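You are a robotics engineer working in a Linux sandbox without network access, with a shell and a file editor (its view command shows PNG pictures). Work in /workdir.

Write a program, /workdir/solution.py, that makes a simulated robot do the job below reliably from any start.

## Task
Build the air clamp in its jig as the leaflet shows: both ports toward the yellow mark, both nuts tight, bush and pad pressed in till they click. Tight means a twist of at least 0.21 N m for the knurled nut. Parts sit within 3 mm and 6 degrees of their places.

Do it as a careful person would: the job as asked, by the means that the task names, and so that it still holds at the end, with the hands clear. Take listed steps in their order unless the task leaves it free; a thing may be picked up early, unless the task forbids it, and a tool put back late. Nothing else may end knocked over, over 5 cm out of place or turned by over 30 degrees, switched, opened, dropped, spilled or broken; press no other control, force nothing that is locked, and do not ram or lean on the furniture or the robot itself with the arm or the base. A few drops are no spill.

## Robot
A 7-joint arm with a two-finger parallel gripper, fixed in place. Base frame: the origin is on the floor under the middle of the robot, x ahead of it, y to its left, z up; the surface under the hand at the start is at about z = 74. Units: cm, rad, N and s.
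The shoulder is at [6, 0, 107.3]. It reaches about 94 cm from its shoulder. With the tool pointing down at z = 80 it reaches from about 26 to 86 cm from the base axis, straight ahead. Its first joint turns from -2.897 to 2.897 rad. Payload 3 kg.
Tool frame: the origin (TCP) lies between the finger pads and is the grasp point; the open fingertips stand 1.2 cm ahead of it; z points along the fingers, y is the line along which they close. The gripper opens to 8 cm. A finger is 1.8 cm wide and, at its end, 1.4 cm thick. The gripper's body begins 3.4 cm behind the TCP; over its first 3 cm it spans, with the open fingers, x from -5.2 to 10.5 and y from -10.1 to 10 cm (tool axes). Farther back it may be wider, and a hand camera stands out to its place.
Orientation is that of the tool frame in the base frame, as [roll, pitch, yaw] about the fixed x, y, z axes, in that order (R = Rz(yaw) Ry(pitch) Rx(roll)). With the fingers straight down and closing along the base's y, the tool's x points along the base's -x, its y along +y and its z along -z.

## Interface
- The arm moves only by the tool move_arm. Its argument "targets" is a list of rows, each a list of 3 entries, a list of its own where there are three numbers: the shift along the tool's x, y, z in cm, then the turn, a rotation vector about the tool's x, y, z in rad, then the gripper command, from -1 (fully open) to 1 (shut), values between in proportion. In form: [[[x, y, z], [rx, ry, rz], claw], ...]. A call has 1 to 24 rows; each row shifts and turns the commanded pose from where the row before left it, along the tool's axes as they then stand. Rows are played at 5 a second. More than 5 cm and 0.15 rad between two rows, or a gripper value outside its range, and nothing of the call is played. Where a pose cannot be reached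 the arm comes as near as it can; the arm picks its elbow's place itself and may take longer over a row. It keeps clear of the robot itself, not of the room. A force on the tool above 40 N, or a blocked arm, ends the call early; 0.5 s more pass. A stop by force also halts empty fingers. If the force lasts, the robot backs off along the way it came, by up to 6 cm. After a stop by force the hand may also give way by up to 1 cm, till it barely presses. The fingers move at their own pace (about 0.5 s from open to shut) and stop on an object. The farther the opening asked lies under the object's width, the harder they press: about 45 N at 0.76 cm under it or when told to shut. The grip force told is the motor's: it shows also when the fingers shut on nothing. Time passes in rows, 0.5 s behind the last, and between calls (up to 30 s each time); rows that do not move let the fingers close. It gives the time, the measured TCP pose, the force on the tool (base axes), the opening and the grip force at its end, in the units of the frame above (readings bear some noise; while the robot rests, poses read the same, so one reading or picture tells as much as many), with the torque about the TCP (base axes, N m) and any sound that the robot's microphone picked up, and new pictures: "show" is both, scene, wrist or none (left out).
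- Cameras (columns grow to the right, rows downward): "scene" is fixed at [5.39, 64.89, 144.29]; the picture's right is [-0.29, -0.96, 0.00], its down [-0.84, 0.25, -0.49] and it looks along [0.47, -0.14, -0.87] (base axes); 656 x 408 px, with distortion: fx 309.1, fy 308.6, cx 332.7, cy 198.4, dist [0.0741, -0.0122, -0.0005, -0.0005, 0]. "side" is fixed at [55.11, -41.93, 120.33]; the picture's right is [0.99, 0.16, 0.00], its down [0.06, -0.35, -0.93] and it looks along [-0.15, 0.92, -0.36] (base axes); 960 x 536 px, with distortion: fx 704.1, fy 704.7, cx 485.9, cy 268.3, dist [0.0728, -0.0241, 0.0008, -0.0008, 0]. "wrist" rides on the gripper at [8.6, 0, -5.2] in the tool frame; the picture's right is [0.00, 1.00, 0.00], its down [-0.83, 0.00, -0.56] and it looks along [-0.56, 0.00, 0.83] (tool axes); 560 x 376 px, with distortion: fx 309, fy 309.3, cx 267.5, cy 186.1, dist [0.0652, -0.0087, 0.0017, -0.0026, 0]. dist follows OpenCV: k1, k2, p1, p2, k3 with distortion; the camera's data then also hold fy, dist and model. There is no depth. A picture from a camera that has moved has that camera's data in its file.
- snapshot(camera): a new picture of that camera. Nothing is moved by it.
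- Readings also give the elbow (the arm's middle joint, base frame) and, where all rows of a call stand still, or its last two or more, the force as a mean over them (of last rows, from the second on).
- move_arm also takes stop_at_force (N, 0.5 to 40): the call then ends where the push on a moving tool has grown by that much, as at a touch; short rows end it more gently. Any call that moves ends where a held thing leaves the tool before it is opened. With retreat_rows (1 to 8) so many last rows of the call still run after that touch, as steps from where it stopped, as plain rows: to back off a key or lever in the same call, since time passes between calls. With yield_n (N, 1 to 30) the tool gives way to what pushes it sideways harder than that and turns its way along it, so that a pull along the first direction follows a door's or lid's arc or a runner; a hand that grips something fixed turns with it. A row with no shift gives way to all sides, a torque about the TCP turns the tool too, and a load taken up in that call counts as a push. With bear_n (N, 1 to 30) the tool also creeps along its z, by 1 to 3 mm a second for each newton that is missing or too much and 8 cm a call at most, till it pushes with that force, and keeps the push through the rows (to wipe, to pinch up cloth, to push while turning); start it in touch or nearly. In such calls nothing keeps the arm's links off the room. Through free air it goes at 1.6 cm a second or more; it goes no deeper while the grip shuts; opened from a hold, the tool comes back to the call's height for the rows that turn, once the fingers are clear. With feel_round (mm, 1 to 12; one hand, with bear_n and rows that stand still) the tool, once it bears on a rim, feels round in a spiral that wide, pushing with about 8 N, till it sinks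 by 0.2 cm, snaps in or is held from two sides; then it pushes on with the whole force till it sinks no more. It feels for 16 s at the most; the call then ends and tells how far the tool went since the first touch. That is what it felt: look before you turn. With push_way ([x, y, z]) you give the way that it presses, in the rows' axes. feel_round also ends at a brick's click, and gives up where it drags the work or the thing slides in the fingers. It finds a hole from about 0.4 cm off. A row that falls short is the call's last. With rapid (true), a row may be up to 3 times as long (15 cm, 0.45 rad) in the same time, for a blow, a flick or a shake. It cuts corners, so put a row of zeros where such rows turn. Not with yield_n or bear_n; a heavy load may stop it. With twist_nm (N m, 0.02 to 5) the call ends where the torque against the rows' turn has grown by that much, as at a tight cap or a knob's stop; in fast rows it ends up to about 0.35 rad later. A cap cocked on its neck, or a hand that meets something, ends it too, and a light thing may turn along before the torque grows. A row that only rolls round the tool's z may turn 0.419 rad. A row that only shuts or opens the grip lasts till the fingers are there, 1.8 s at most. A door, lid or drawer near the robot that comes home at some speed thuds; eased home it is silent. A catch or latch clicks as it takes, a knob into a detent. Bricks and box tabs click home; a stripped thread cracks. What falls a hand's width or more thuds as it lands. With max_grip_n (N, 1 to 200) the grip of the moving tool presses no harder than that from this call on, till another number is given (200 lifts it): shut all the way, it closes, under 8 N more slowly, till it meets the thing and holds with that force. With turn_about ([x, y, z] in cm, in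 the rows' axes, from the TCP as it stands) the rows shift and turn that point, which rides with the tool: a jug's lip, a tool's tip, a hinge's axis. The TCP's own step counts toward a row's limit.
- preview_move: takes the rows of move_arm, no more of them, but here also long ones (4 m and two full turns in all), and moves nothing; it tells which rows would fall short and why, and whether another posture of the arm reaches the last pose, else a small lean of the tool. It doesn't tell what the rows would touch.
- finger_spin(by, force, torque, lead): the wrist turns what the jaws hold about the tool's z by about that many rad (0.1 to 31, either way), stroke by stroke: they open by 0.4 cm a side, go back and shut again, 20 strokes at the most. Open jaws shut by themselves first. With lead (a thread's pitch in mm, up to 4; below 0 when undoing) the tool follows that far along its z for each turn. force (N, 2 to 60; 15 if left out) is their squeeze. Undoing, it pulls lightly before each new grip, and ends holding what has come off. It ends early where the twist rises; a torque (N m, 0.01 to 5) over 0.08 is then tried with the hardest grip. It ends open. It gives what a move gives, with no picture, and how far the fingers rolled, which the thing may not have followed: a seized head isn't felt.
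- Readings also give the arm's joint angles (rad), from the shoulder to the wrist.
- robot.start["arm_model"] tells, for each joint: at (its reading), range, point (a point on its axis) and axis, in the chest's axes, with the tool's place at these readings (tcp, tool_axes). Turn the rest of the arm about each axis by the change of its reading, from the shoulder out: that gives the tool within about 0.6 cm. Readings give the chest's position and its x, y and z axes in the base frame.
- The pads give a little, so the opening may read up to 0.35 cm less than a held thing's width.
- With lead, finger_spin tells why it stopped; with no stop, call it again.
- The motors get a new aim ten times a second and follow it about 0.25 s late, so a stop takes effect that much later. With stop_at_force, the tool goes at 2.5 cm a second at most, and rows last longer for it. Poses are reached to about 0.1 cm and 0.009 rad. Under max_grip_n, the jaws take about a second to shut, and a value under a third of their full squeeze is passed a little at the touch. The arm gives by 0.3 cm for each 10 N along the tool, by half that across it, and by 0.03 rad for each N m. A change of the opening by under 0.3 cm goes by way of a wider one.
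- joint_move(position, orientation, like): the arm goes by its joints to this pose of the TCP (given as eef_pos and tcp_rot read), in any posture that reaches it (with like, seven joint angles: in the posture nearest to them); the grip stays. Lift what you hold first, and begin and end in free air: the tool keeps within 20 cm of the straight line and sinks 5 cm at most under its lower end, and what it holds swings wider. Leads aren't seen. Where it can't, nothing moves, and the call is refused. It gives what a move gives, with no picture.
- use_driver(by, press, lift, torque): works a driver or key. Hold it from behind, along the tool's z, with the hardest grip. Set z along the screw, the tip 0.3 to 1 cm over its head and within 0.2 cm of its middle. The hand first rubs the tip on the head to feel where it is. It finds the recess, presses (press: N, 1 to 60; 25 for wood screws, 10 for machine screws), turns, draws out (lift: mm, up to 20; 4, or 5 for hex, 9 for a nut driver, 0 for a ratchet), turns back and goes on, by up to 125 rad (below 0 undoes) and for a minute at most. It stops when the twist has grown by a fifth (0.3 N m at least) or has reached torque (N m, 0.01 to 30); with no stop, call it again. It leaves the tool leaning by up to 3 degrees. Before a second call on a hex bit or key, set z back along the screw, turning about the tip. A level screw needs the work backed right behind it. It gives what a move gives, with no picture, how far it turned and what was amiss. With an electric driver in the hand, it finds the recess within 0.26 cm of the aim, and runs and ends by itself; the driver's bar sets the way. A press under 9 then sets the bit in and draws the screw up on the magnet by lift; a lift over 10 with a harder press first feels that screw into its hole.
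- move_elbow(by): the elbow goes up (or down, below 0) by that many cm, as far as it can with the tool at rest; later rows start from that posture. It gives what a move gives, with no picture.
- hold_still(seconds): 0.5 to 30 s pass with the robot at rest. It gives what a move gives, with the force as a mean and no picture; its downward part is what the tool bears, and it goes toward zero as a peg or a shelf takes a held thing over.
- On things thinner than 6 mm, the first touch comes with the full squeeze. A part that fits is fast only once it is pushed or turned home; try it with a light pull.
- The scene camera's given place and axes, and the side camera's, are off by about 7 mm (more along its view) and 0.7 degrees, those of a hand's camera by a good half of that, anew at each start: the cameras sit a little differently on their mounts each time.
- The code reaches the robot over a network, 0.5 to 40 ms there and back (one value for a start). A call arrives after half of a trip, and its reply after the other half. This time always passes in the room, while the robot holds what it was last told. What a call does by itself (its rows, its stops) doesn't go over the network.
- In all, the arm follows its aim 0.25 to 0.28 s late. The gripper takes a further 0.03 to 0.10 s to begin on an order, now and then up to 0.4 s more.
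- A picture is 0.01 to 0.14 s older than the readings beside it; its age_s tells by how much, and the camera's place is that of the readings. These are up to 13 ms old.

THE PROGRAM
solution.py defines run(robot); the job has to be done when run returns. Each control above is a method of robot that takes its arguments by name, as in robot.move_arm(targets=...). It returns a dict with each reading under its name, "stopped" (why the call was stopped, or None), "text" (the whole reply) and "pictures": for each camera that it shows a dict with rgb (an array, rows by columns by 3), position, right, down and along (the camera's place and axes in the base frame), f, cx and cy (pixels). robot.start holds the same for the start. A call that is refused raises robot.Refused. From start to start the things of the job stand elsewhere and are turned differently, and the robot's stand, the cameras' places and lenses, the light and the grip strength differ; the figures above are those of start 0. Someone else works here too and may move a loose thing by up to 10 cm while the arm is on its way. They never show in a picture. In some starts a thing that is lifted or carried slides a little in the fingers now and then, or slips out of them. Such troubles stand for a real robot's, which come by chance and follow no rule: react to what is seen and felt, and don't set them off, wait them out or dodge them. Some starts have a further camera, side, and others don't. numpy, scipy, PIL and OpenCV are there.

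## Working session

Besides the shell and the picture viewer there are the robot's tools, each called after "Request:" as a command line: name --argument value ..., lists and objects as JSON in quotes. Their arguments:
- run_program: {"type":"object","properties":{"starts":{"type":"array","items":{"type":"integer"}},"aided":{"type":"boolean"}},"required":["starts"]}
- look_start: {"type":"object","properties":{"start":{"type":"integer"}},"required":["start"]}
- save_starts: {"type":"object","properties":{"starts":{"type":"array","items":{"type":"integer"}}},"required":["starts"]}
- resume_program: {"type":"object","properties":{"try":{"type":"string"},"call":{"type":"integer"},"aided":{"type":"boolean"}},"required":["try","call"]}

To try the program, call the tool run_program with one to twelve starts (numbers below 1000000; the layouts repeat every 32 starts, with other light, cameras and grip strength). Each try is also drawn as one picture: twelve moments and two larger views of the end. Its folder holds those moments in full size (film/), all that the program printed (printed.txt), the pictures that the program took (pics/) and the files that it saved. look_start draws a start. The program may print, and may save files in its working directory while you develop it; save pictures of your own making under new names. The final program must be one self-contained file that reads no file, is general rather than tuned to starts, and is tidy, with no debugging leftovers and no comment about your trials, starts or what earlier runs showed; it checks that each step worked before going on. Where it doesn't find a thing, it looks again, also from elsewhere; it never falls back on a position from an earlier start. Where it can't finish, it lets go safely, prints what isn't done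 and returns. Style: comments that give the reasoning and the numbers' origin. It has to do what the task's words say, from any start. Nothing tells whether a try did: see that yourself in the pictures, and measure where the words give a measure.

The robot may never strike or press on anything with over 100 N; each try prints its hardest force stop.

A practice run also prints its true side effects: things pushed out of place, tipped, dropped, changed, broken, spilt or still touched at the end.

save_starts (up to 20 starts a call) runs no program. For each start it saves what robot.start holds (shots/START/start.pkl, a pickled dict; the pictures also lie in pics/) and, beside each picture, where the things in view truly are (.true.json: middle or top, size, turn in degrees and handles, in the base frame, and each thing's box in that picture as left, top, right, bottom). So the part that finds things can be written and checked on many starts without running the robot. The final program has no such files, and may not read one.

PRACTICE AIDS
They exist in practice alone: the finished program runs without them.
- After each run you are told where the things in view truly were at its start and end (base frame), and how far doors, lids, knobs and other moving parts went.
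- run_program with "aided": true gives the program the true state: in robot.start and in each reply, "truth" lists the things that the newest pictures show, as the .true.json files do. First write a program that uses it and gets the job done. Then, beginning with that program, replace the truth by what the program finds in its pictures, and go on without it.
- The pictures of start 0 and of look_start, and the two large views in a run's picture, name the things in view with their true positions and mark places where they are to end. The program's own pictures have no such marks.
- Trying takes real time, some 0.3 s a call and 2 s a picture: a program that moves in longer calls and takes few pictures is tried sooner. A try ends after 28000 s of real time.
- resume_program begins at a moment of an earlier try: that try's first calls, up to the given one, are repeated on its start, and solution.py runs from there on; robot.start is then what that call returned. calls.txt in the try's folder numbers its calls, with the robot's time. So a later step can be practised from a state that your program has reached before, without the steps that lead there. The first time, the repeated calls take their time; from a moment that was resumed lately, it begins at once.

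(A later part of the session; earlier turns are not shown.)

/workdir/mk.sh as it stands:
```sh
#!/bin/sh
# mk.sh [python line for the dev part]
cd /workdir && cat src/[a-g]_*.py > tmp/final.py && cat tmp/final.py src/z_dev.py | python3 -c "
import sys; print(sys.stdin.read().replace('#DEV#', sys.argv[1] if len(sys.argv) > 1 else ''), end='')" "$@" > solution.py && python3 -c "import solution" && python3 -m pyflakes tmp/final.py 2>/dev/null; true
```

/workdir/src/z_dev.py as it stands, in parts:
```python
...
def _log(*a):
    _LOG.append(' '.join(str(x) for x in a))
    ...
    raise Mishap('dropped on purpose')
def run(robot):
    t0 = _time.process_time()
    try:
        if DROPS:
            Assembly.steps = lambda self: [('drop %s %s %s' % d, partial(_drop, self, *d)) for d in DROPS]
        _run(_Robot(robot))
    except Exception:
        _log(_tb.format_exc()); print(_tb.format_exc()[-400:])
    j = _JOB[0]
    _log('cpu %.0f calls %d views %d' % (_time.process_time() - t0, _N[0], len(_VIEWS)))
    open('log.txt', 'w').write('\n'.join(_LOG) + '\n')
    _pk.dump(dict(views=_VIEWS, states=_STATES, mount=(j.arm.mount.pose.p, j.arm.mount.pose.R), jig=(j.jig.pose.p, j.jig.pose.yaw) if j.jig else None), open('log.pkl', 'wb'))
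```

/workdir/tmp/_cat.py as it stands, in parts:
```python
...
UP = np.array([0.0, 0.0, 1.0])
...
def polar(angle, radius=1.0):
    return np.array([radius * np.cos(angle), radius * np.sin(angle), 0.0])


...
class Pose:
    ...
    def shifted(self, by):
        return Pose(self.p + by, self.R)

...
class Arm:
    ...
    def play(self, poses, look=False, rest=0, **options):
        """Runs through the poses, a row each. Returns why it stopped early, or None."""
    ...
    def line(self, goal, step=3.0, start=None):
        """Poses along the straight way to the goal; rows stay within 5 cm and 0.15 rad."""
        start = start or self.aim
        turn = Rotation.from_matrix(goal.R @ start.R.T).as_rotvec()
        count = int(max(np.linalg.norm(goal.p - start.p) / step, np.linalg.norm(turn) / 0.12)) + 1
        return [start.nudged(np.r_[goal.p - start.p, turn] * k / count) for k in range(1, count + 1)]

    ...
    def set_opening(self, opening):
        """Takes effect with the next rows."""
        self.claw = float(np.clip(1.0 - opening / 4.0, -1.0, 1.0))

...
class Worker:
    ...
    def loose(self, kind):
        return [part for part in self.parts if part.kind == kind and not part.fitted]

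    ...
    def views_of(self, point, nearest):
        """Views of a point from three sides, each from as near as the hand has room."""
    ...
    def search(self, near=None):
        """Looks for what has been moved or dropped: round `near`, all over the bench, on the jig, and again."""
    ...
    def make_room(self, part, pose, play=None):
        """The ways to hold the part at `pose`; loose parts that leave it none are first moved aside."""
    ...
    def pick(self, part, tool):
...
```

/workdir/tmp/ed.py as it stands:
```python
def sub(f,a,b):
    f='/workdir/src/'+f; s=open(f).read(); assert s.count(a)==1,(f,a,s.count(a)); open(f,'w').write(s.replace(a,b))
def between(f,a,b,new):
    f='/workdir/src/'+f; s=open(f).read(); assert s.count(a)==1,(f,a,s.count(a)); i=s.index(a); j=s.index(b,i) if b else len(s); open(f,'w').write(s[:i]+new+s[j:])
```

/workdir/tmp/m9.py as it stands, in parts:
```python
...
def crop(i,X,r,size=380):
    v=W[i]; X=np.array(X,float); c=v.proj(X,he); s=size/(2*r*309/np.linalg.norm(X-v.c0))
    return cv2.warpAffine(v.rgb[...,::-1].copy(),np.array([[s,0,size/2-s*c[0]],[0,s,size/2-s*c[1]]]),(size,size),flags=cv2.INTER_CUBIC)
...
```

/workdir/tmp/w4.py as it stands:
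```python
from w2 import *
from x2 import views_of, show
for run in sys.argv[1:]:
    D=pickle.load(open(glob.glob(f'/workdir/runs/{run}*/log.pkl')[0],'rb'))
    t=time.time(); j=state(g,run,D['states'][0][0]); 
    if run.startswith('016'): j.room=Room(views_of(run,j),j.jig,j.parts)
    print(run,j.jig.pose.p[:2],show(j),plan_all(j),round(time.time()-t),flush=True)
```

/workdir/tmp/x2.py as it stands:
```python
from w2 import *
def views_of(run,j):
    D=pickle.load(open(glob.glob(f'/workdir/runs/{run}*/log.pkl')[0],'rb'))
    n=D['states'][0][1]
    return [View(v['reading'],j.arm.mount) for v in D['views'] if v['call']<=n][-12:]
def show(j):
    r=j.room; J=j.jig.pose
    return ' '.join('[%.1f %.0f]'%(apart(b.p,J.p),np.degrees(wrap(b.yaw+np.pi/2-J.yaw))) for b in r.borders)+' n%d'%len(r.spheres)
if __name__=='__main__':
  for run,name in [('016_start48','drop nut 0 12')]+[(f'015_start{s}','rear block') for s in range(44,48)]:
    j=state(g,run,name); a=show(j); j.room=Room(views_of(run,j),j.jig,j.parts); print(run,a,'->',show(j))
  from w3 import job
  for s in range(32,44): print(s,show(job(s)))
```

Request:
run_program --starts '[57,58,59,60,61,62,63]'

```text
start 57: the program ran to its end; ended at 56 s after 17 calls; force stops 0; side effects: none; picture: runs/021_start57/film.png
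truly, at the start (base frame, cm): rear end block middle [48.3, 53.3, 80.6], turned 140.0 degrees; buffer ring middle [57.2, 58.0, 74.4], turned 101.0 degrees; cylinder barrel middle [38.9, 33.0, 78.0], turned -24.0 degrees; piston rod middle [39.9, 48.8, 80.3], turned 178.0 degrees; stroke spacer middle [83.0, 11.4, 75.0], turned -114.0 degrees; buffer ring middle [45.5, 23.2, 74.4], turned 170.0 degrees; front end block middle [88.4, 26.6, 75.3], turned 41.0 degrees; flat washer middle [67.7, 45.8, 76.0], turned -35.0 degrees; flat washer middle [71.3, 43.3, 76.0], turned -35.0 degrees; rod bush middle [61.6, 47.9, 75.1], turned -125.0 degrees; pressure pad middle [52.2, 22.7, 75.0], turned -128.0 degrees; knurled nut middle [84.6, 35.9, 74.9], turned -167.0 degrees; knurled nut middle [77.6, 28.7, 74.9], turned -32.0 degrees
truly, at the end (base frame, cm): rear end block middle [48.3, 53.3, 80.6], turned 140.0 degrees; buffer ring middle [57.2, 58.0, 74.4], turned 101.0 degrees; cylinder barrel middle [38.9, 33.0, 78.0], turned -24.0 degrees; piston rod middle [39.9, 48.8, 80.3], turned 178.0 degrees; stroke spacer middle [83.0, 11.4, 75.0], turned -114.0 degrees; buffer ring middle [45.5, 23.2, 74.4], turned 170.0 degrees; front end block middle [88.4, 26.6, 75.3], turned 41.0 degrees; flat washer middle [67.7, 45.8, 76.0], turned -35.0 degrees; flat washer middle [71.3, 43.3, 76.0], turned -35.0 degrees; rod bush middle [61.6, 47.9, 75.1], turned -125.0 degrees; pressure pad middle [52.2, 22.7, 75.0], turned -128.0 degrees; knurled nut middle [84.6, 35.9, 74.9], turned -167.0 degrees; knurled nut middle [77.6, 28.7, 74.9], turned -32.0 degrees; washer holder middle [69.5, 44.5, 75.2], turned -35.0 degrees; leaflet middle [89.6, 53.0, 87.3], turned -42.0 degrees

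start 58: the program ran to its end; ended at 56 s after 17 calls; force stops 0; side effects: none; picture: runs/021_start58/film.png
truly, at the start (base frame, cm): rear end block middle [35.7, 68.3, 80.6], turned -171.0 degrees; buffer ring middle [55.1, 28.7, 74.4], turned 21.0 degrees; cylinder barrel middle [32.6, 37.5, 78.0], turned -172.0 degrees; piston rod middle [19.1, 49.0, 80.3], turned -12.0 degrees; stroke spacer middle [39.1, 54.6, 75.0], turned -82.0 degrees; buffer ring middle [47.4, 20.8, 74.4], turned 69.0 degrees; front end block middle [68.3, 26.2, 75.3], turned 39.0 degrees; flat washer middle [48.3, 55.7, 76.0], turned -40.0 degrees; flat washer middle [51.7, 52.8, 76.0], turned -40.0 degrees; rod bush middle [43.0, 35.5, 75.1], turned 76.0 degrees; pressure pad middle [44.1, 25.1, 75.0], turned 46.0 degrees; knurled nut middle [75.3, 19.8, 74.9], turned 28.0 degrees; knurled nut middle [52.0, 13.7, 74.9], turned 24.0 degrees; washer holder middle [50.0, 54.2, 75.2], turned -40.0 degrees
truly, at the end (base frame, cm): rear end block middle [35.7, 68.3, 80.6], turned -171.0 degrees; buffer ring middle [55.1, 28.7, 74.4], turned 21.0 degrees; cylinder barrel middle [32.6, 37.5, 78.0], turned -172.0 degrees; piston rod middle [19.1, 49.0, 80.3], turned -12.0 degrees; stroke spacer middle [39.1, 54.6, 75.0], turned -82.0 degrees; buffer ring middle [47.4, 20.8, 74.4], turned 69.0 degrees; front end block middle [68.3, 26.2, 75.3], turned 39.0 degrees; flat washer middle [48.3, 55.7, 76.0], turned -40.0 degrees; flat washer middle [51.7, 52.8, 76.0], turned -40.0 degrees; rod bush middle [43.0, 35.5, 75.1], turned 76.0 degrees; pressure pad middle [44.1, 25.1, 75.0], turned 46.0 degrees; knurled nut middle [75.3, 19.8, 74.9], turned 28.0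 degrees; knurled nut middle [52.0, 13.7, 74.9], turned 24.0 degrees; leaflet middle [74.6, 53.7, 87.3], turned -42.0 degrees; washer holder middle [50.0, 54.2, 75.2], turned -40.0 degrees

start 59: the program ran to its end; ended at 55 s after 17 calls; force stops 0; side effects: none; picture: runs/021_start59/film.png
truly, at the start (base frame, cm): rear end block middle [43.8, 69.0, 80.6], turned -136.0 degrees; buffer ring middle [53.6, 27.1, 74.4], turned -75.0 degrees; cylinder barrel middle [47.2, 54.5, 78.0], turned 124.0 degrees; piston rod middle [39.6, 39.6, 80.3], turned -50.0 degrees; stroke spacer middle [67.6, 33.4, 75.0], turned -52.0 degrees; buffer ring middle [33.0, 56.8, 74.4], turned -86.0 degrees; front end block middle [79.9, 30.7, 75.3], turned 38.0 degrees; flat washer middle [67.7, 46.5, 76.0], turned -63.0 degrees; flat washer middle [69.7, 42.6, 76.0], turned -63.0 degrees; rod bush middle [64.7, 54.3, 75.1], turned -137.0 degrees; pressure pad middle [33.3, 37.3, 75.0], turned 63.0 degrees; knurled nut middle [46.1, 24.8, 74.9], turned 25.0 degrees; knurled nut middle [66.1, 27.3, 74.9], turned -156.0 degrees
truly, at the end (base frame, cm): rear end block middle [43.8, 69.0, 80.6], turned -136.0 degrees; buffer ring middle [53.6, 27.1, 74.4], turned -75.0 degrees; cylinder barrel middle [47.2, 54.5, 78.0], turned 124.0 degrees; piston rod middle [39.6, 39.6, 80.3], turned -50.0 degrees; stroke spacer middle [67.6, 33.4, 75.0], turned -52.0 degrees; buffer ring middle [33.0, 56.8, 74.4], turned -86.0 degrees; front end block middle [79.9, 30.7, 75.3], turned 38.0 degrees; flat washer middle [67.7, 46.5, 76.0], turned -63.0 degrees; flat washer middle [69.7, 42.6, 76.0], turned -63.0 degrees; rod bush middle [64.7, 54.3, 75.1],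 turned -137.0 degrees; pressure pad middle [33.3, 37.3, 75.0], turned 63.0 degrees; knurled nut middle [46.1, 24.8, 74.9], turned 25.0 degrees; knurled nut middle [66.1, 27.3, 74.9], turned -156.0 degrees; washer holder middle [68.7, 44.5, 75.2], turned -63.0 degrees; leaflet middle [75.2, 63.8, 87.3], turned -47.0 degrees

start 60: the program ran to its end; ended at 58 s after 18 calls; force stops 0; side effects: none; picture: runs/021_start60/film.png
truly, at the start (base frame, cm): rear end block middle [40.8, 71.1, 80.6], turned 71.0 degrees; buffer ring middle [45.3, 24.4, 74.4], turned 26.0 degrees; cylinder barrel middle [24.7, 48.1, 78.0], turned 138.0 degrees; piston rod middle [53.0, 67.2, 80.3], turned 97.0 degrees; stroke spacer middle [36.6, 48.1, 75.0], turned 91.0 degrees; buffer ring middle [25.6, 59.7, 74.4], turned -20.0 degrees; front end block middle [69.0, 30.6, 75.3], turned -150.0 degrees; flat washer middle [57.4, 60.3, 76.0], turned -48.0 degrees; flat washer middle [60.4, 57.0, 76.0], turned -48.0 degrees; rod bush middle [57.3, 35.8, 75.1], turned -63.0 degrees; pressure pad middle [41.3, 29.8, 75.0], turned 72.0 degrees; knurled nut middle [43.5, 39.3, 74.9], turned 154.0 degrees; knurled nut middle [33.0, 38.1, 74.9], turned 166.0 degrees
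truly, at the end (base frame, cm): rear end block middle [40.8, 71.1, 80.6], turned 71.0 degrees; buffer ring middle [45.3, 24.4, 74.4], turned 26.0 degrees; cylinder barrel middle [24.7, 48.1, 78.0], turned 138.0 degrees; piston rod middle [53.0, 67.2, 80.3], turned 97.0 degrees; stroke spacer middle [36.6, 48.1, 75.0], turned 91.0 degrees; buffer ring middle [25.6, 59.7, 74.4], turned -20.0 degrees; front end block middle [69.0, 30.6, 75.3], turned -150.0 degrees; flat washer middle [57.4, 60.3, 76.0], turned -48.0 degrees; flat washer middle [60.4, 57.0, 76.0], turned -48.0 degrees; rod bush middle [57.3, 35.8, 75.1], turned -63.0 degrees; pressure pad middle [41.3, 29.8, 75.0], turned 72.0 degrees; knurled nut middle [43.5, 39.3, 74.9], turned 154.0 degrees; knurled nut middle [33.0, 38.1, 74.9], turned 166.0 degrees; washer holder middle [58.9, 58.7, 75.2], turned -48.0 degrees; leaflet middle [74.9, 66.3, 87.3], turned -47.0 degrees

start 61: the program ran to its end; ended at 108 s after 37 calls; force stops 0; side effects: none; picture: runs/021_start61/film.png
truly, at the start (base frame, cm): rear end block middle [39.0, 63.0, 80.6], turned -57.0 degrees; buffer ring middle [50.4, 29.8, 74.4], turned 77.0 degrees; cylinder barrel middle [20.9, 47.5, 78.0], turned -162.0 degrees; piston rod middle [41.3, 29.3, 80.3], turned 8.0 degrees; stroke spacer middle [33.4, 32.2, 75.0], turned 175.0 degrees; buffer ring middle [51.1, 60.6, 74.4], turned 144.0 degrees; front end block middle [68.2, 39.5, 75.3], turned -40.0 degrees; flat washer middle [55.5, 56.1, 76.0], turned -47.0 degrees; flat washer middle [58.5, 52.9, 76.0], turned -47.0 degrees; rod bush middle [57.0, 8.3, 75.1], turned 107.0 degrees; pressure pad middle [63.6, 16.8, 75.0], turned -103.0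 degrees; knurled nut middle [61.3, 28.5, 74.9], turned 109.0 degrees; knurled nut middle [79.5, 36.5, 74.9], turned -42.0 degrees
truly, at the end (base frame, cm): rear end block middle [39.0, 63.0, 80.6], turned -57.0 degrees; buffer ring middle [50.4, 29.8, 74.4], turned 77.0 degrees; cylinder barrel middle [20.9, 47.5, 78.0], turned -162.0 degrees; piston rod middle [41.3, 29.3, 80.3], turned 8.0 degrees; stroke spacer middle [33.4, 32.2, 75.0], turned 175.0 degrees; buffer ring middle [51.1, 60.6, 74.4], turned 144.0 degrees; front end block middle [68.2, 39.5, 75.3], turned -40.0 degrees; flat washer middle [55.5, 56.1, 76.0], turned -47.0 degrees; flat washer middle [58.5, 52.9, 76.0], turned -47.0 degrees; rod bush middle [57.0, 8.3, 75.1], turned 107.0 degrees; pressure pad middle [63.6, 16.8, 75.0], turned -103.0 degrees; knurled nut middle [61.3, 28.5, 74.9], turned 109.0 degrees; knurled nut middle [79.5, 36.5, 74.9], turned -42.0 degrees; leaflet middle [65.9, 66.3, 87.3], turned -43.0 degrees; washer holder middle [57.0, 54.5, 75.2], turned -47.0 degrees

start 62: the program ran to its end; ended at 58 s after 18 calls; force stops 0; side effects: none; picture: runs/021_start62/film.png
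truly, at the start (base frame, cm): rear end block middle [48.3, 68.6, 80.6], turned -56.0 degrees; buffer ring middle [51.2, 29.3, 74.4], turned -55.0 degrees; cylinder barrel middle [39.5, 59.3, 78.0], turned -39.0 degrees; piston rod middle [28.8, 68.9, 80.3], turned -118.0 degrees; stroke spacer middle [64.2, 51.9, 75.0], turned -14.0 degrees; buffer ring middle [25.2, 49.2, 74.4], turned -64.0 degrees; front end block middle [72.2, 33.9, 75.3], turned 60.0 degrees; flat washer middle [56.5, 60.1, 76.0], turned -36.0 degrees; flat washer middle [60.1, 57.5, 76.0], turned -36.0 degrees; rod bush middle [25.8, 58.7, 75.1], turned 103.0 degrees; pressure pad middle [30.1, 45.5, 75.0], turned 180.0 degrees; knurled nut middle [59.6, 36.0, 74.9], turned 11.0 degrees; knurled nut middle [51.0, 17.9, 74.9], turned 143.0 degrees
truly, at the end (base frame, cm): rear end block middle [48.3, 68.6, 80.6], turned -56.0 degrees; buffer ring middle [51.2, 29.3, 74.4], turned -55.0 degrees; cylinder barrel middle [39.5, 59.3, 78.0], turned -39.0 degrees; piston rod middle [28.8, 68.9, 80.3], turned -118.0 degrees; stroke spacer middle [64.2, 51.9, 75.0], turned -14.0 degrees; buffer ring middle [25.2, 49.2, 74.4], turned -64.0 degrees; front end block middle [72.2, 33.9, 75.3], turned 60.0 degrees; flat washer middle [56.5, 60.1, 76.0], turned -36.0 degrees; flat washer middle [60.1, 57.5, 76.0], turned -36.0 degrees; rod bush middle [25.8, 58.7, 75.1], turned 103.0 degrees; pressure pad middle [30.1, 45.5, 75.0], turned 180.0 degrees; knurled nut middle [59.6, 36.0, 74.9], turned 11.0 degrees; knurled nut middle [51.0, 17.9, 74.9], turned 143.0 degrees; washer holder middle [58.3, 58.8, 75.2], turned -36.0 degrees; leaflet middle [69.3, 74.5, 87.3], turned -42.0 degrees

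start 63: the program ran to its end; ended at 64 s after 19 calls; force stops 0; side effects: none; picture: runs/021_start63/film.png
truly, at the start (base frame, cm): rear end block middle [66.1, 10.2, 80.6], turned 117.0 degrees; buffer ring middle [53.7, 0.6, 74.4], turned -107.0 degrees; cylinder barrel middle [50.4, -21.1, 78.0], turned -70.0 degrees; piston rod middle [79.7, -0.9, 80.3], turned 116.0 degrees; stroke spacer middle [52.0, -32.1, 75.0], turned 60.0 degrees; buffer ring middle [68.2, -1.6, 74.4], turned -88.0 degrees; front end block middle [62.5, -39.2, 75.3], turned -118.0 degrees; flat washer middle [75.1, -10.8, 76.0], turned -66.0 degrees; flat washer middle [76.9, -14.8, 76.0], turned -66.0 degrees; rod bush middle [48.0, -43.8, 75.1], turned 73.0 degrees; pressure pad middle [47.2, -37.9, 75.0], turned 7.0 degrees; knurled nut middle [78.1, -44.1, 74.9], turned 67.0 degrees; knurled nut middle [81.6, -28.3, 74.9], turned -68.0 degrees
truly, at the end (base frame, cm): rear end block middle [66.1, 10.2, 80.6], turned 117.0 degrees; buffer ring middle [53.7, 0.6, 74.4], turned -107.0 degrees; cylinder barrel middle [50.4, -21.1, 78.0], turned -70.0 degrees; piston rod middle [79.7, -0.9, 80.3], turned 116.0 degrees; stroke spacer middle [52.0, -32.1, 75.0], turned 60.0 degrees; buffer ring middle [68.2, -1.6, 74.4], turned -88.0 degrees; front end block middle [62.5, -39.2, 75.3], turned -118.0 degrees; flat washer middle [75.1, -10.8, 76.0], turned -66.0 degrees; flat washer middle [76.9, -14.8, 76.0], turned -66.0 degrees; rod bush middle [48.0, -43.8, 75.1], turned 73.0 degrees; pressure pad middle [47.2, -37.9, 75.0], turned 7.0 degrees; knurled nut middle [78.1, -44.1, 74.9], turned 67.0 degrees; knurled nut middle [81.6, -28.3, 74.9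], turned -68.0 degrees; washer holder middle [76.0, -12.8, 75.2], turned -66.0 degrees; leaflet middle [96.5, -25.3, 87.3], turned -92.0 degrees
```

```bash
cd /workdir/tmp; (for s in 57 58 59 60 61 62 63; do python3 w4.py 021_start$s > w4_$s.txt 2>&1 & done; wait); cat w4_5[7-9].txt w4_6?.txt; grep -h "find \|examine" ../runs/021_start61/log.txt | cut -c1-160; nproc
```

```text
021_start57 [63.99 34.98] [39.2 0] [21.0 93] [39.2 -180] [26.0 -90] n1790 ['move nut [room round the jig]'] 93
021_start58 [49.86 42.07] [39.2 0] [15.6 93] [39.4 -180] [25.8 -90] n1728 [] 98
021_start59 [56.92 42.07] [39.2 0] [18.8 88] [39.2 -180] [26.0 -90] n1751 [] 96
021_start60 [49.86 49.15] [39.2 0] [20.6 89] [39.4 -180] [26.0 -90] n1635 [] 94
021_start61 [49.86 42.09] [39.4 0] [19.2 91] [39.4 -180] [25.8 -90] n1728 ['move piston [first ring]', 'move nut [second nut]'] 99
021_start62 [49.87 49.13] [39.2 0] [22.6 93] [39.4 -180] [26.0 -90] n1635 ['move front block [front block]'] 93
021_start63 [ 65.01 -15.5 ] [39.2 0] [22.2 89] [39.4 -180] [26.0 -90] n1914 ['move nut [first nut]', 'move nut [second nut]'] 94
      find 12 -> 10
      find ['ring', 'nut'] -> [('nut', '(24.91 16.96 74.00 | yaw 44.9 tilt 0.0 0.0)')]
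      find ['ring'] -> []
      find [] -> []
      find ['ring'] -> [('ring', '(-12.25 13.99 73.99 | yaw 45.0 tilt 0.0 0.0)')]
> examine ring 
< examine ('ring', '(-12.25 13.96 73.99 | yaw 45.1 tilt 0.0 0.0)', 'tilt 0.00 az 0.00') v22
2
```

```bash
cd /workdir; ./mk.sh; cp -r src tmp/src_v022
```

```text
(no output)
```

Request:
run_program --starts '[35,47,51,53]'

```text
start 35: the program ran to its end; ended at 988 s after 465 calls; force stops 0; side effects: none; picture: runs/022_start35/film.png
truly, at the start (base frame, cm): rear end block middle [35.8, 67.1, 80.6], turned 110.0 degrees; buffer ring middle [21.2, 49.7, 74.4], turned 77.0 degrees; cylinder barrel middle [50.9, 58.9, 78.0], turned -6.0 degrees; piston rod middle [22.8, 63.0, 80.3], turned 112.0 degrees; stroke spacer middle [55.0, 26.5, 75.0], turned -91.0 degrees; buffer ring middle [34.2, 40.2, 74.4], turned 66.0 degrees; front end block middle [59.7, 9.8, 75.3], turned 49.0 degrees; flat washer middle [62.9, 47.8, 76.0], turned -64.0 degrees; flat washer middle [64.8, 43.9, 76.0], turned -64.0 degrees; rod bush middle [21.3, 40.3, 75.1], turned 148.0 degrees; pressure pad middle [35.5, 47.9, 75.0], turned -172.0 degrees; knurled nut middle [42.1, 19.7, 74.9], turned -173.0 degrees; knurled nut middle [44.7, 29.7, 74.9], turned 61.0 degrees
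truly, at the end (base frame, cm): rear end block middle [49.2, 41.5, 81.6], turned -46.0 degrees; buffer ring middle [49.8, 42.1, 82.4], turned 56.0 degrees; cylinder barrel middle [49.8, 42.0, 81.0], turned -16.0 degrees; piston rod middle [49.8, 42.0, 84.7], turned 66.0 degrees; stroke spacer middle [49.8, 42.1, 81.0], turned -78.0 degrees; buffer ring middle [49.8, 42.1, 78.0], turned 91.0 degrees; front end block middle [49.2, 41.5, 85.7], turned -46.0 degrees; flat washer middle [52.9, 38.9, 87.2], turned -14.0 degrees; flat washer middle [46.7, 45.2, 87.2], turned -105.0 degrees; rod bush middle [49.8, 42.0, 86.8], turned 122.0 degrees; pressure pad middle [49.8, 42.0, 91.0], turned 163.0 degrees; knurled nut middle [46.8, 45.2, 88.3], turned -94.0 degrees; knurled nut middle [52.9, 38.9, 88.3], turned 144.0 degrees; washer holder middle [63.8, 45.8, 75.2], turned -64.0 degrees; leaflet middle [73.5, 62.3, 87.3], turned -49.0 degrees
truly, parts that move: top tool cabinet drawer slides from 0 (shut) to 375 (open) mm: 0 at the start, 0 to 0 on the way, 0 at the end

start 47: the program ran to its end; ended at 1114 s after 527 calls; force stops 0; side effects: none; picture: runs/022_start47/film.png
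truly, at the start (base frame, cm): rear end block middle [50.3, 58.1, 80.6], turned 77.0 degrees; buffer ring middle [41.2, 73.4, 74.4], turned 105.0 degrees; cylinder barrel middle [29.4, 55.9, 78.0], turned -33.0 degrees; piston rod middle [35.4, 61.4, 80.3], turned 88.0 degrees; stroke spacer middle [37.0, 43.2, 75.0], turned -24.0 degrees; buffer ring middle [45.9, 36.7, 74.4], turned 105.0 degrees; front end block middle [69.8, 31.9, 75.3], turned -121.0 degrees; flat washer middle [65.8, 51.4, 76.0], turned -53.0 degrees; flat washer middle [68.4, 47.9, 76.0], turned -53.0 degrees; rod bush middle [44.0, 29.7, 75.1], turned -2.0 degrees; pressure pad middle [61.2, 25.4, 75.0], turned -35.0 degrees; knurled nut middle [66.5, 14.7, 74.9], turned -146.0 degrees; knurled nut middle [50.0, 27.2, 74.9], turned -23.0 degrees
truly, at the end (base frame, cm): rear end block middle [56.3, 41.5, 81.6], turned -45.0 degrees; buffer ring middle [56.9, 42.0, 82.4], turned 73.0 degrees; cylinder barrel middle [56.9, 42.1, 81.0], turned -26.0 degrees; piston rod middle [56.9, 42.0, 84.7], turned 56.0 degrees; stroke spacer middle [56.9, 42.0, 81.0], turned -47.0 degrees; buffer ring middle [56.9, 42.1, 78.0], turned 99.0 degrees; front end block middle [56.3, 41.4, 85.7], turned -46.0 degrees; flat washer middle [53.8, 45.1, 87.2], turned -46.0 degrees; flat washer middle [60.0, 38.9, 87.2], turned -35.0 degrees; rod bush middle [56.9, 42.0, 86.8], turned -24.0 degrees; pressure pad middle [56.9, 42.0, 91.0], turned -21.0 degrees; knurled nut middle [60.0, 38.9, 88.3], turned -30.0 degrees; knurled nut middle [53.8, 45.2, 88.3], turned 48.0 degrees; washer holder middle [67.1, 49.6, 75.2], turned -54.0 degrees; leaflet middle [70.5, 68.9, 87.3], turned -48.0 degrees
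truly, parts that move: top tool cabinet drawer slides from 0 (shut) to 375 (open) mm: 0 at the start, 0 to 0 on the way, 0 at the end; second tool cabinet drawer slides from 0 (shut) to 375 (open) mm: 0 at the start, 0 to 0 on the way, 0 at the end
piston: stopped on the way: stopped in row 7: the held thing left the tool; the commanded pose is now the measured one.
spacer: the spacer is not where it was.

start 51: the program ran to its end; ended at 1118 s after 544 calls; force stops 0; side effects: none; picture: runs/022_start51/film.png
truly, at the start (base frame, cm): rear end block middle [41.2, 57.7, 80.6], turned 145.0 degrees; buffer ring middle [26.4, 53.9, 74.4], turned -49.0 degrees; cylinder barrel middle [49.1, 73.6, 78.0], turned -68.0 degrees; piston rod middle [32.3, 40.1, 80.3], turned 61.0 degrees; stroke spacer middle [75.7, 40.0, 75.0], turned 99.0 degrees; buffer ring middle [60.0, 62.6, 74.4], turned -145.0 degrees; front end block middle [82.1, 26.8, 75.3], turned -164.0 degrees; flat washer middle [63.5, 55.7, 76.0], turned -79.0 degrees; flat washer middle [64.3, 51.4, 76.0], turned -79.0 degrees; rod bush middle [33.1, 50.2, 75.1], turned -116.0 degrees; pressure pad middle [52.5, 24.6, 75.0], turned 154.0 degrees; knurled nut middle [65.0, 29.8, 74.9], turned 92.0 degrees; knurled nut middle [74.6, 12.8, 74.9], turned -76.0 degrees
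truly, at the end (base frame, cm): rear end block middle [56.4, 41.5, 81.6], turned -45.0 degrees; buffer ring middle [57.0, 42.0, 78.0], turned -47.0 degrees; cylinder barrel middle [57.0, 42.1, 81.0], turned -64.0 degrees; piston rod middle [57.0, 42.1, 84.7], turned 33.0 degrees; stroke spacer middle [57.0, 42.0, 81.0], turned 98.0 degrees; buffer ring middle [57.0, 42.0, 82.4], turned -87.0 degrees; front end block middle [56.4, 41.5, 85.7], turned -45.0 degrees; flat washer middle [53.9, 45.2, 87.2], turned -78.0 degrees; flat washer middle [60.1, 39.0, 87.2], turned 171.0 degrees; rod bush middle [57.0, 42.1, 86.8], turned -141.0 degrees; pressure pad middle [57.0, 42.1, 91.0], turned 160.0 degrees; knurled nut middle [60.1, 38.9, 88.3], turned -180.0 degrees; knurled nut middle [53.9, 45.2, 88.3], turned 23.0 degrees; washer holder middle [63.9, 53.5, 75.2], turned -79.0 degrees; leaflet middle [81.6, 61.2, 87.3], turned -43.0 degrees

start 53: the program ran to its end; ended at 1197 s after 543 calls; force stops 0; side effects: none; picture: runs/022_start53/film.png
truly, at the start (base frame, cm): rear end block middle [42.0, 48.2, 80.6], turned -22.0 degrees; buffer ring middle [29.0, 55.1, 74.4], turned 165.0 degrees; cylinder barrel middle [62.5, 26.1, 78.0], turned 48.0 degrees; piston rod middle [53.8, 56.5, 80.3], turned 74.0 degrees; stroke spacer middle [54.1, 21.0, 75.0], turned 167.0 degrees; buffer ring middle [34.6, 41.8, 74.4], turned -55.0 degrees; front end block middle [82.5, 25.4, 75.3], turned 163.0 degrees; flat washer middle [77.0, 45.8, 76.0], turned -41.0 degrees; flat washer middle [80.4, 42.9, 76.0], turned -41.0 degrees; rod bush middle [55.4, 35.7, 75.1], turned -114.0 degrees; pressure pad middle [73.0, 41.8, 75.0], turned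 14.0 degrees; knurled nut middle [58.7, 31.1, 74.9], turned -133.0 degrees; knurled nut middle [71.2, 20.5, 74.9], turned 65.0 degrees
truly, at the end (base frame, cm): rear end block middle [63.4, 41.5, 81.6], turned -45.0 degrees; buffer ring middle [64.0, 42.0, 82.4], turned 129.0 degrees; cylinder barrel middle [64.0, 42.0, 81.0], turned 66.0 degrees; piston rod middle [64.0, 42.0, 84.7], turned 57.0 degrees; stroke spacer middle [64.0, 42.0, 81.0], turned -179.0 degrees; buffer ring middle [64.0, 42.0, 78.0], turned 79.0 degrees; front end block middle [63.3, 41.4, 85.7], turned -45.0 degrees; flat washer middle [60.8, 45.1, 87.2], turned -45.0 degrees; flat washer middle [67.1, 38.9, 87.2], turned -164.0 degrees; rod bush middle [63.9, 42.0, 86.8], turned -88.0 degrees; pressure pad middle [64.0, 42.0, 91.0], turned 49.0 degrees; knurled nut middle [60.8, 45.2, 88.3], turned -71.0 degrees; knurled nut middle [67.1, 39.0, 88.3], turned -174.0 degrees; washer holder middle [78.7, 44.3, 75.2], turned -41.0 degrees; leaflet middle [88.9, 60.6, 87.3], turned -43.0 degrees
second ring: the ring is not where it was.
```

```bash
cd /workdir; cat > tmp/chk.sh <<'E'
#!/bin/sh
for d in /workdir/runs/$1*/; do echo == $(basename $d) $(tail -1 $d/log.txt)
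grep -n "leant\|hardest\|pop\|thud\|crack\|^!! \(pick\|line_up\|lower\|let_go\|set_down\|press\|run_down\|tighten\|confirm\|search\|wrench\)\|Traceback\|joint_move\|out of reach, [^:]*: row [0-9]* (" $d/log.txt | sed 's/F\[[^]]*\]//; s/aim\[.*//; s/  */ /g' | cut -c1-${W:-150} | head -${N:-12}
echo sounds $(grep -o "heard: [a-z, ]*" $d/log.txt | sed 's/heard: //; s/ aim//' | tr '\n' ' ')
python3 - $d <<'P'
import sys,re
L=open(sys.argv[1]+'/log.txt').read().split('\n'); out=[]; mz=None
for l in L:
    if l.startswith('> wrench'): tq=l.split()[-1]
    m=re.search(r'twist_nm.* Mz(-?[\d.]+)',l)
    if m: mz=m.group(1)
    if l.startswith('< wrench'): out.append('%s:%s(%s)'%(tq[1:],l.split()[-1],mz))
print('wrench',' '.join(out))
P
done
E
chmod +x tmp/chk.sh; tmp/chk.sh 022
```

```text
== 022_start35 cpu 50 calls 465 views 113
105: #53 t153 joint_move 0 -> -0.29 -10.76 109.06 h1.55 Mz0.00 op 3.45 
sounds snap snap
wrench .15:inf(0.01) .15:inf(0.00) .15:inf(0.00) .15:inf(-0.01) .15:inf(0.05) .15:inf(0.05) .15:inf(0.04) .15:inf(0.03) .15:0.08(-0.06) .15:0.6(-0.08) .30:0.59(-0.07) .30:0.51(-0.08) .30:0.04(0.03) .30:0.05(0.02)
== 022_start47 cpu 66 calls 527 views 129
105: #52 t152 joint_move 0 -> -1.57 -16.00 109.00 h1.48 Mz-0.02 op 3.36 
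155:!! line_up stopped on the way: stopped in row 7: the held thing left the tool; the commanded pose is now the measured one
224:!! pick the spacer is not where it was
sounds snap snap
wrench .15:inf(-0.06) .15:inf(0.01) .15:inf(-0.04) .15:inf(0.03) .15:inf(-0.03) .15:inf(0.00) .15:inf(0.01) .15:inf(0.02) .15:0.2(0.05) .15:inf(0.04) .15:0.03(-0.10) .15:0.53(-0.04) .30:0.13(-0.09) .30:0.59(-0.14) .30:0.13(-0.10) .30:0.05(-0.08)
== 022_start51 cpu 49 calls 544 views 116
106: #53 t155 joint_move 0 -> -1.40 -16.01 108.96 h1.48 Mz0.02 op 3.38 
sounds snap snap
wrench .15:inf(0.04) .15:inf(0.02) .15:inf(-0.02) .15:inf(0.05) .15:inf(-0.05) .15:inf(0.02) .15:inf(-0.02) .15:inf(-0.01) .15:inf(0.02) .15:inf(0.02) .15:0.58(-0.12) .15:0.48(-0.07) .30:0.12(-0.05) .30:0.4(-0.12) .30:0.05(-0.15) .30:0.03(-0.09)
== 022_start53 cpu 56 calls 543 views 130
176: #80 t233 joint_move 0 -> -3.42 -21.36 109.05 h1.41 Mz0.00 op 3.37 
299:!! pick the ring is not where it was
sounds snap snap
wrench .15:inf(0.01) .15:inf(0.00) .15:inf(0.01) .15:inf(0.00) .15:inf(0.02) .15:inf(-0.01) .15:inf(0.04) .15:inf(0.04) .15:0.96(-0.02) .15:inf(0.07) .15:0.01(-0.13) .15:1.03(-0.05) .30:0.15(-0.11) .30:0.81(-0.11) .30:0.16(-0.14) .30:0.35(-0.08) .30:0.16(-0.10) .30:0.04(-0.10)
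```

```bash
cd /workdir; ls runs/022_start53/film; python3 -c "
from PIL import Image
im=Image.open('runs/022_start53/film.png'); print(im.size); im.crop((0,600,1280,1000)).save('tmp/o.png')"; sed -n 140,200p runs/022_start47/log.txt | grep -v "^[<>] \(make\|lower\|empty\)" | sed 's/F\[[^]]*\]//; s/aim\[.*//; s/  */ /g' | cut -c1-170 | head -42
```

```text
00_0s.png
01_43s.png
02_96s.png
03_141s.png
04_203s.png
05_284s.png
06_397s.png
07_552s.png
08_755s.png
09_885s.png
10_1041s.png
11_1197s.png
(1280, 1000)
> pick piston 
 #66 t187 move_arm 2 -> 0.11 0.09 91.98 op 5.22 
 #67 t190 move_arm 10 -> -28.96 -1.53 92.08 op 2.73 
 #68 t191 move_arm 4 {'show': 'wrist'} -> -28.91 -1.52 92.06 op 2.73 
 fit v33/1 piston (-28.90 -1.57 74.00 | yaw 43.8 tilt 0.0 0.0) d[-0. -0.07 0. ] sup 0.90/1.00 
 #69 t196 move_arm 21 {'stop_at_force': 6.0, 'show': 'wrist'} -> -28.87 -1.47 84.95 op 2.73 
 fit v34/2 piston (-28.90 -1.57 74.00 | yaw 43.9 tilt 0.0 0.0) d[ 0.01 -0.01 0. ] sup 0.84/0.88 
 #70 t197 move_arm 3 -> -28.95 -1.53 84.96 op 2.73 
 #71 t198 move_arm 3 -> -28.96 -1.52 84.97 op 1.15 
 #72 t200 move_arm 7 {'show': 'wrist'} -> -28.93 -1.57 88.01 op 1.15 
 fit v35/1 piston (-29.00 -1.56 76.86 | yaw 43.9 tilt 1.2 -0.4) d[-0.14 -0.01 0.19] sup 0.86/0.81 hand [-0.04 0.03 11.15]
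 fit v35/1 piston (-28.87 -1.60 77.04 | yaw 43.9 tilt 0.0 -0.0) d[-0.01 -0.01 0. ] sup 0.77/0.76 hand [ 0.1 0.03 10.97]
< pick held (-28.87 -1.60 77.04 | yaw 43.9 tilt 0.0 -0.0) 
> line_up 85.06 
 #73 t202 move_arm 7 -> -28.93 -1.58 102.88 op 0.03 stopped in row 7: the held thing left the tool; the commanded pose is now the measured one 
!! line_up stopped on the way: stopped in row 7: the held thing left the tool; the commanded pose is now the measured one
> recover 
 #74 t203 move_arm 3 -> -28.93 -1.58 102.88 op 0.03 
> search 
 #75 t204 move_arm 1 -> -28.94 -1.62 103.99 op 0.03 
 #76 t207 move_arm 14 {'show': 'wrist'} -> -16.33 -4.50 103.99 op 0.03 
 #77 t209 move_arm 7 {'show': 'wrist'} -> -24.91 -12.91 103.99 op 0.03 
 #78 t211 move_arm 7 {'show': 'wrist'} -> -36.87 -11.77 103.89 op 0.03 
 find [] -> []
 find ['piston'] -> [('piston', '(-28.92 -1.39 74.00 | yaw 45.3 tilt 0.0 0.0)')]
> examine piston 
 #79 t213 move_arm 2 -> -36.87 -11.77 103.89 op 0.03 
 #80 t216 move_arm 12 -> -29.90 -2.50 102.82 op 7.98 
 #81 t217 move_arm 6 {'show': 'wrist'} -> -29.89 -2.47 98.88 op 7.98 
 #82 t218 move_arm 2 -> -29.89 -2.47 98.88 op 7.98 
 #83 t223 move_arm 19 -> -22.49 -3.67 97.60 op 7.98 
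 #84 t224 move_arm 4 {'show': 'wrist'} -> -22.49 -3.67 97.58 op 7.98 
 #85 t225 move_arm 2 -> -22.51 -3.63 100.02 op 7.98 
 #86 t229 move_arm 19 -> -28.84 7.14 99.99 op 7.98 
 #87 t230 move_arm 4 {'show': 'wrist'} -> -28.83 7.14 99.99 op 7.98 
< examine ('piston', '(-28.95 -1.37 74.00 | yaw 44.7 tilt 0.0 0.0)', 'tilt 0.00 az 0.00') v41
 #88 t239 move_arm 2 -> -28.93 7.21 104.01 op 7.98 
> pick piston 
 #89 t241 move_arm 2 -> -28.87 7.24 104.01 op 7.98 
 #90 t246 move_arm 20 -> -29.01 -1.36 94.02 op 2.76 
 #91 t247 move_arm 5 {'show': 'wrist'} -> -29.01 -1.32 92.03 op 2.76 
 fit v42/1 piston (-28.87 -1.39 74.00 | yaw 44.8 tilt 0.0 0.0) d[ 0.04 -0.06 0. ] sup 0.88/1.00 
```

View /workdir/tmp/o.png

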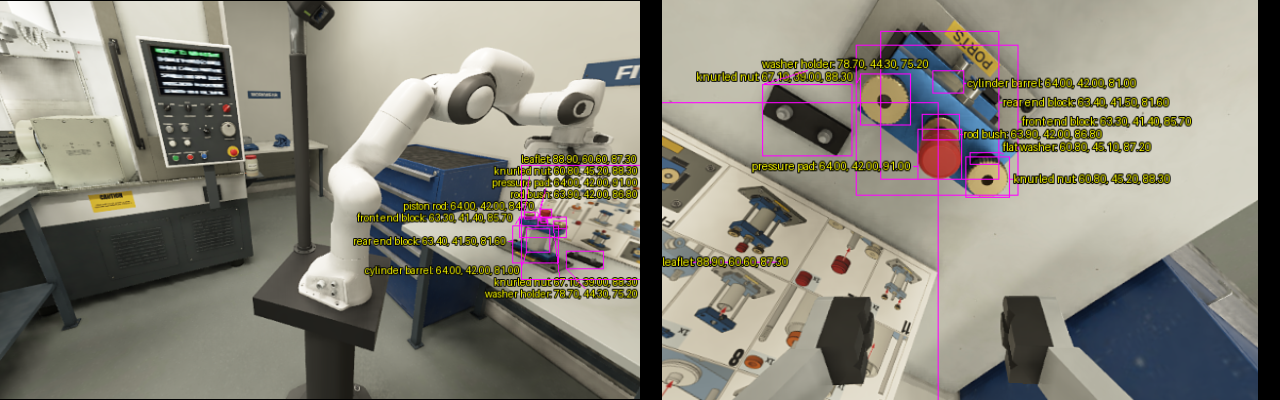

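```bash
cd /workdir/tmp; cat > e9.py <<'E'
from ed import *
sub('z_dev.py','def run(robot):\n    t0','''def _wdrop(j):
    rng = np.random.default_rng(int(j.jig.pose.p[0] * 1e4))
    for part in j.loose('washer'):
        opts = j.make_room(part, part.pose)
        j.pick(part, max(opts.values(), key=lambda o: o[0])[1])
        h, off = rng.uniform(0, 8), polar(rng.uniform(0, 6.3), rng.uniform(0, 0.9))
        _log('   drop at', h, np.linalg.norm(off))
        j.arm.play(j.arm.line(j.arm.aim.shifted(UP * h + off)), rest=2)
        j.arm.set_opening(4.0); j.arm.play([], rest=4)
        j.parts.remove(part); j.held = None
        j.arm.play(j.arm.line(j.arm.aim.shifted(UP * 4.0)))
    j.views_of(j.loose('holder')[0].middle, 21.0)
def run(robot):
    t0''')
E
python3 e9.py; cd ..; ./mk.sh "Assembly.steps = lambda self: [('none', partial(_wdrop, self))]"
```

```text
(no output)
```

Request:
run_program --starts '[48,49,52,58]'

```text
start 48: the program ran to its end; ended at 116 s after 48 calls; force stops 0; side effects: none; picture: runs/023_start48/film.png
truly, at the start (base frame, cm): rear end block middle [35.4, 64.3, 80.6], turned -69.0 degrees; buffer ring middle [53.3, 58.6, 74.4], turned -64.0 degrees; cylinder barrel middle [24.5, 52.3, 78.0], turned -63.0 degrees; piston rod middle [44.1, 54.0, 80.3], turned -62.0 degrees; stroke spacer middle [38.2, 34.2, 75.0], turned 10.0 degrees; buffer ring middle [33.9, 46.7, 74.4], turned -126.0 degrees; front end block middle [58.1, 20.1, 75.3], turned 45.0 degrees; flat washer middle [56.9, 49.1, 76.0], turned -49.0 degrees; flat washer middle [59.8, 45.8, 76.0], turned -49.0 degrees; rod bush middle [41.2, 45.2, 75.1], turned -33.0 degrees; pressure pad middle [50.3, 51.0, 75.0], turned -109.0 degrees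; knurled nut middle [61.1, 8.3, 74.9], turned -143.0 degrees; knurled nut middle [41.2, 26.8, 74.9], turned 78.0 degrees; washer holder middle [58.4, 47.5, 75.2], turned -49.0 degrees
truly, at the end (base frame, cm): rear end block middle [35.4, 64.3, 80.6], turned -69.0 degrees; buffer ring middle [53.3, 58.6, 74.4], turned -64.0 degrees; cylinder barrel middle [24.5, 52.3, 78.0], turned -63.0 degrees; piston rod middle [44.1, 54.0, 80.3], turned -62.0 degrees; stroke spacer middle [38.2, 34.2, 75.0], turned 10.0 degrees; buffer ring middle [33.9, 46.7, 74.4], turned -126.0 degrees; front end block middle [58.1, 20.1, 75.3], turned 45.0 degrees; flat washer middle [57.0, 49.0, 76.0], turned -54.0 degrees; flat washer middle [63.5, 55.4, 75.1], turned -51.0 degrees; rod bush middle [41.2, 45.2, 75.1], turned -33.0 degrees; pressure pad middle [50.3, 51.0, 75.0], turned -109.0 degrees; knurled nut middle [61.1, 8.3, 74.9], turned -143.0 degrees; knurled nut middle [41.2, 26.8, 74.9], turned 78.0 degrees; leaflet middle [71.4, 62.3, 87.3], turned -39.0 degrees; washer holder middle [58.4, 47.3, 75.2], turned -50.0 degrees

start 49: the program ran to its end; ended at 113 s after 45 calls; force stops 0; side effects: none; picture: runs/023_start49/film.png
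truly, at the start (base frame, cm): rear end block middle [35.7, 56.5, 80.6], turned 62.0 degrees; buffer ring middle [48.1, 18.6, 74.4], turned -132.0 degrees; cylinder barrel middle [26.5, 60.1, 78.0], turned -134.0 degrees; piston rod middle [16.0, 57.4, 80.3], turned 178.0 degrees; stroke spacer middle [54.6, 32.8, 75.0], turned 45.0 degrees; buffer ring middle [33.0, 67.0, 74.4], turned 22.0 degrees; front end block middle [57.9, 26.1, 75.3], turned -131.0 degrees; flat washer middle [52.8, 47.5, 76.0], turned -64.0 degrees; flat washer middle [54.8, 43.6, 76.0], turned -64.0 degrees; rod bush middle [33.5, 34.0, 75.1], turned 114.0 degrees; pressure pad middle [26.3, 45.0, 75.0], turned 10.0 degrees; knurled nut middle [28.8, 26.9, 74.9], turned 47.0 degrees; knurled nut middle [53.7, 13.0, 74.9], turned -155.0 degrees; washer holder middle [53.8, 45.6, 75.2], turned -64.0 degrees
truly, at the end (base frame, cm): rear end block middle [35.7, 56.5, 80.6], turned 62.0 degrees; buffer ring middle [48.1, 18.6, 74.4], turned -132.0 degrees; cylinder barrel middle [26.5, 60.1, 78.0], turned -134.0 degrees; piston rod middle [16.0, 57.4, 80.3], turned 178.0 degrees; stroke spacer middle [54.6, 32.8, 75.0], turned 45.0 degrees; buffer ring middle [33.0, 67.0, 74.4], turned 22.0 degrees; front end block middle [57.9, 26.1, 75.3], turned -131.0 degrees; flat washer middle [54.7, 54.2, 74.2], turned -103.0 degrees; flat washer middle [54.8, 43.5, 76.0], turned -61.0 degrees; rod bush middle [33.5, 34.0, 75.1], turned 114.0 degrees; pressure pad middle [26.3, 45.0, 75.0], turned 10.0 degrees; knurled nut middle [28.8, 26.9, 74.9], turned 47.0 degrees; knurled nut middle [53.7, 13.0, 74.9], turned -155.0 degrees; leaflet middle [62.6, 61.9, 87.3], turned -35.0 degrees; washer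 holder middle [53.7, 45.5, 75.2], turned -62.0 degrees

start 52: the program ran to its end; ended at 115 s after 45 calls; force stops 0; side effects: none; picture: runs/023_start52/film.png
truly, at the start (base frame, cm): rear end block middle [44.1, 59.7, 80.6], turned -36.0 degrees; buffer ring middle [52.4, 27.7, 74.4], turned -162.0 degrees; cylinder barrel middle [23.7, 63.1, 78.0], turned 12.0 degrees; piston rod middle [26.7, 51.0, 80.3], turned 35.0 degrees; stroke spacer middle [65.4, 33.9, 75.0], turned 123.0 degrees; buffer ring middle [52.4, 20.3, 74.4], turned -139.0 degrees; front end block middle [77.0, 29.2, 75.3], turned -55.0 degrees; flat washer middle [61.9, 47.1, 76.0], turned -49.0 degrees; flat washer middle [64.8, 43.8, 76.0], turned -49.0 degrees; rod bush middle [35.8, 49.0, 75.1], turned -141.0 degrees; pressure pad middle [67.6, 17.0, 75.0], turned 93.0 degrees; knurled nut middle [39.1, 33.1, 74.9], turned -158.0 degrees; knurled nut middle [60.5, 36.9, 74.9], turned 114.0 degrees
truly, at the end (base frame, cm): rear end block middle [44.1, 59.7, 80.6], turned -36.0 degrees; buffer ring middle [52.4, 27.7, 74.4], turned -162.0 degrees; cylinder barrel middle [23.7, 63.1, 78.0], turned 12.0 degrees; piston rod middle [26.7, 51.0, 80.3], turned 35.0 degrees; stroke spacer middle [65.4, 33.9, 75.0], turned 123.0 degrees; buffer ring middle [52.4, 20.3, 74.4], turned -139.0 degrees; front end block middle [77.0, 29.2, 75.3], turned -55.0 degrees; flat washer middle [67.8, 47.5, 74.2], turned -92.0 degrees; flat washer middle [64.8, 43.8, 76.0], turned -48.0 degrees; rod bush middle [35.8, 49.0, 75.1], turned -141.0 degrees; pressure pad middle [67.6, 17.0, 75.0], turned 93.0 degrees; knurled nut middle [39.1, 33.1, 74.9], turned -158.0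 degrees; knurled nut middle [60.5, 36.9, 74.9], turned 114.0 degrees; washer holder middle [63.3, 45.5, 75.2], turned -49.0 degrees; leaflet middle [65.8, 68.2, 87.3], turned -37.0 degrees

start 58: the program ran to its end; ended at 113 s after 46 calls; force stops 0; side effects: none; picture: runs/023_start58/film.png
truly, at the start (base frame, cm): rear end block middle [35.7, 68.3, 80.6], turned -171.0 degrees; buffer ring middle [55.1, 28.7, 74.4], turned 21.0 degrees; cylinder barrel middle [32.6, 37.5, 78.0], turned -172.0 degrees; piston rod middle [19.1, 49.0, 80.3], turned -12.0 degrees; stroke spacer middle [39.1, 54.6, 75.0], turned -82.0 degrees; buffer ring middle [47.4, 20.8, 74.4], turned 69.0 degrees; front end block middle [68.3, 26.2, 75.3], turned 39.0 degrees; flat washer middle [48.3, 55.7, 76.0], turned -40.0 degrees; flat washer middle [51.7, 52.8, 76.0], turned -40.0 degrees; rod bush middle [43.0, 35.5, 75.1], turned 76.0 degrees; pressure pad middle [44.1, 25.1, 75.0], turned 46.0 degrees; knurled nut middle [75.3, 19.8, 74.9], turned 28.0 degrees; knurled nut middle [52.0, 13.7, 74.9], turned 24.0 degrees; washer holder middle [50.0, 54.2, 75.2], turned -40.0 degrees
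truly, at the end (base frame, cm): rear end block middle [35.7, 68.3, 80.6], turned -171.0 degrees; buffer ring middle [55.1, 28.7, 74.4], turned 21.0 degrees; cylinder barrel middle [32.6, 37.5, 78.0], turned -172.0 degrees; piston rod middle [19.1, 49.0, 80.3], turned -12.0 degrees; stroke spacer middle [39.1, 54.6, 75.0], turned -82.0 degrees; buffer ring middle [47.4, 20.8, 74.4], turned 69.0 degrees; front end block middle [68.3, 26.2, 75.3], turned 39.0 degrees; flat washer middle [49.6, 58.7, 74.2], turned -19.0 degrees; flat washer middle [51.6, 52.8, 76.0], turned -40.0 degrees; rod bush middle [43.0, 35.5, 75.1], turned 76.0 degrees; pressure pad middle [44.1, 25.1, 75.0], turned 46.0 degrees; knurled nut middle [75.3, 19.8, 74.9], turned 28.0 degrees; knurled nut middle [52.0, 13.7, 74.9], turned 24.0 degrees; washer holder middle [50.0, 54.3, 75.2], turned -40.0 degrees; leaflet middle [74.6, 53.7, 87.3], turned -42.0 degrees
```

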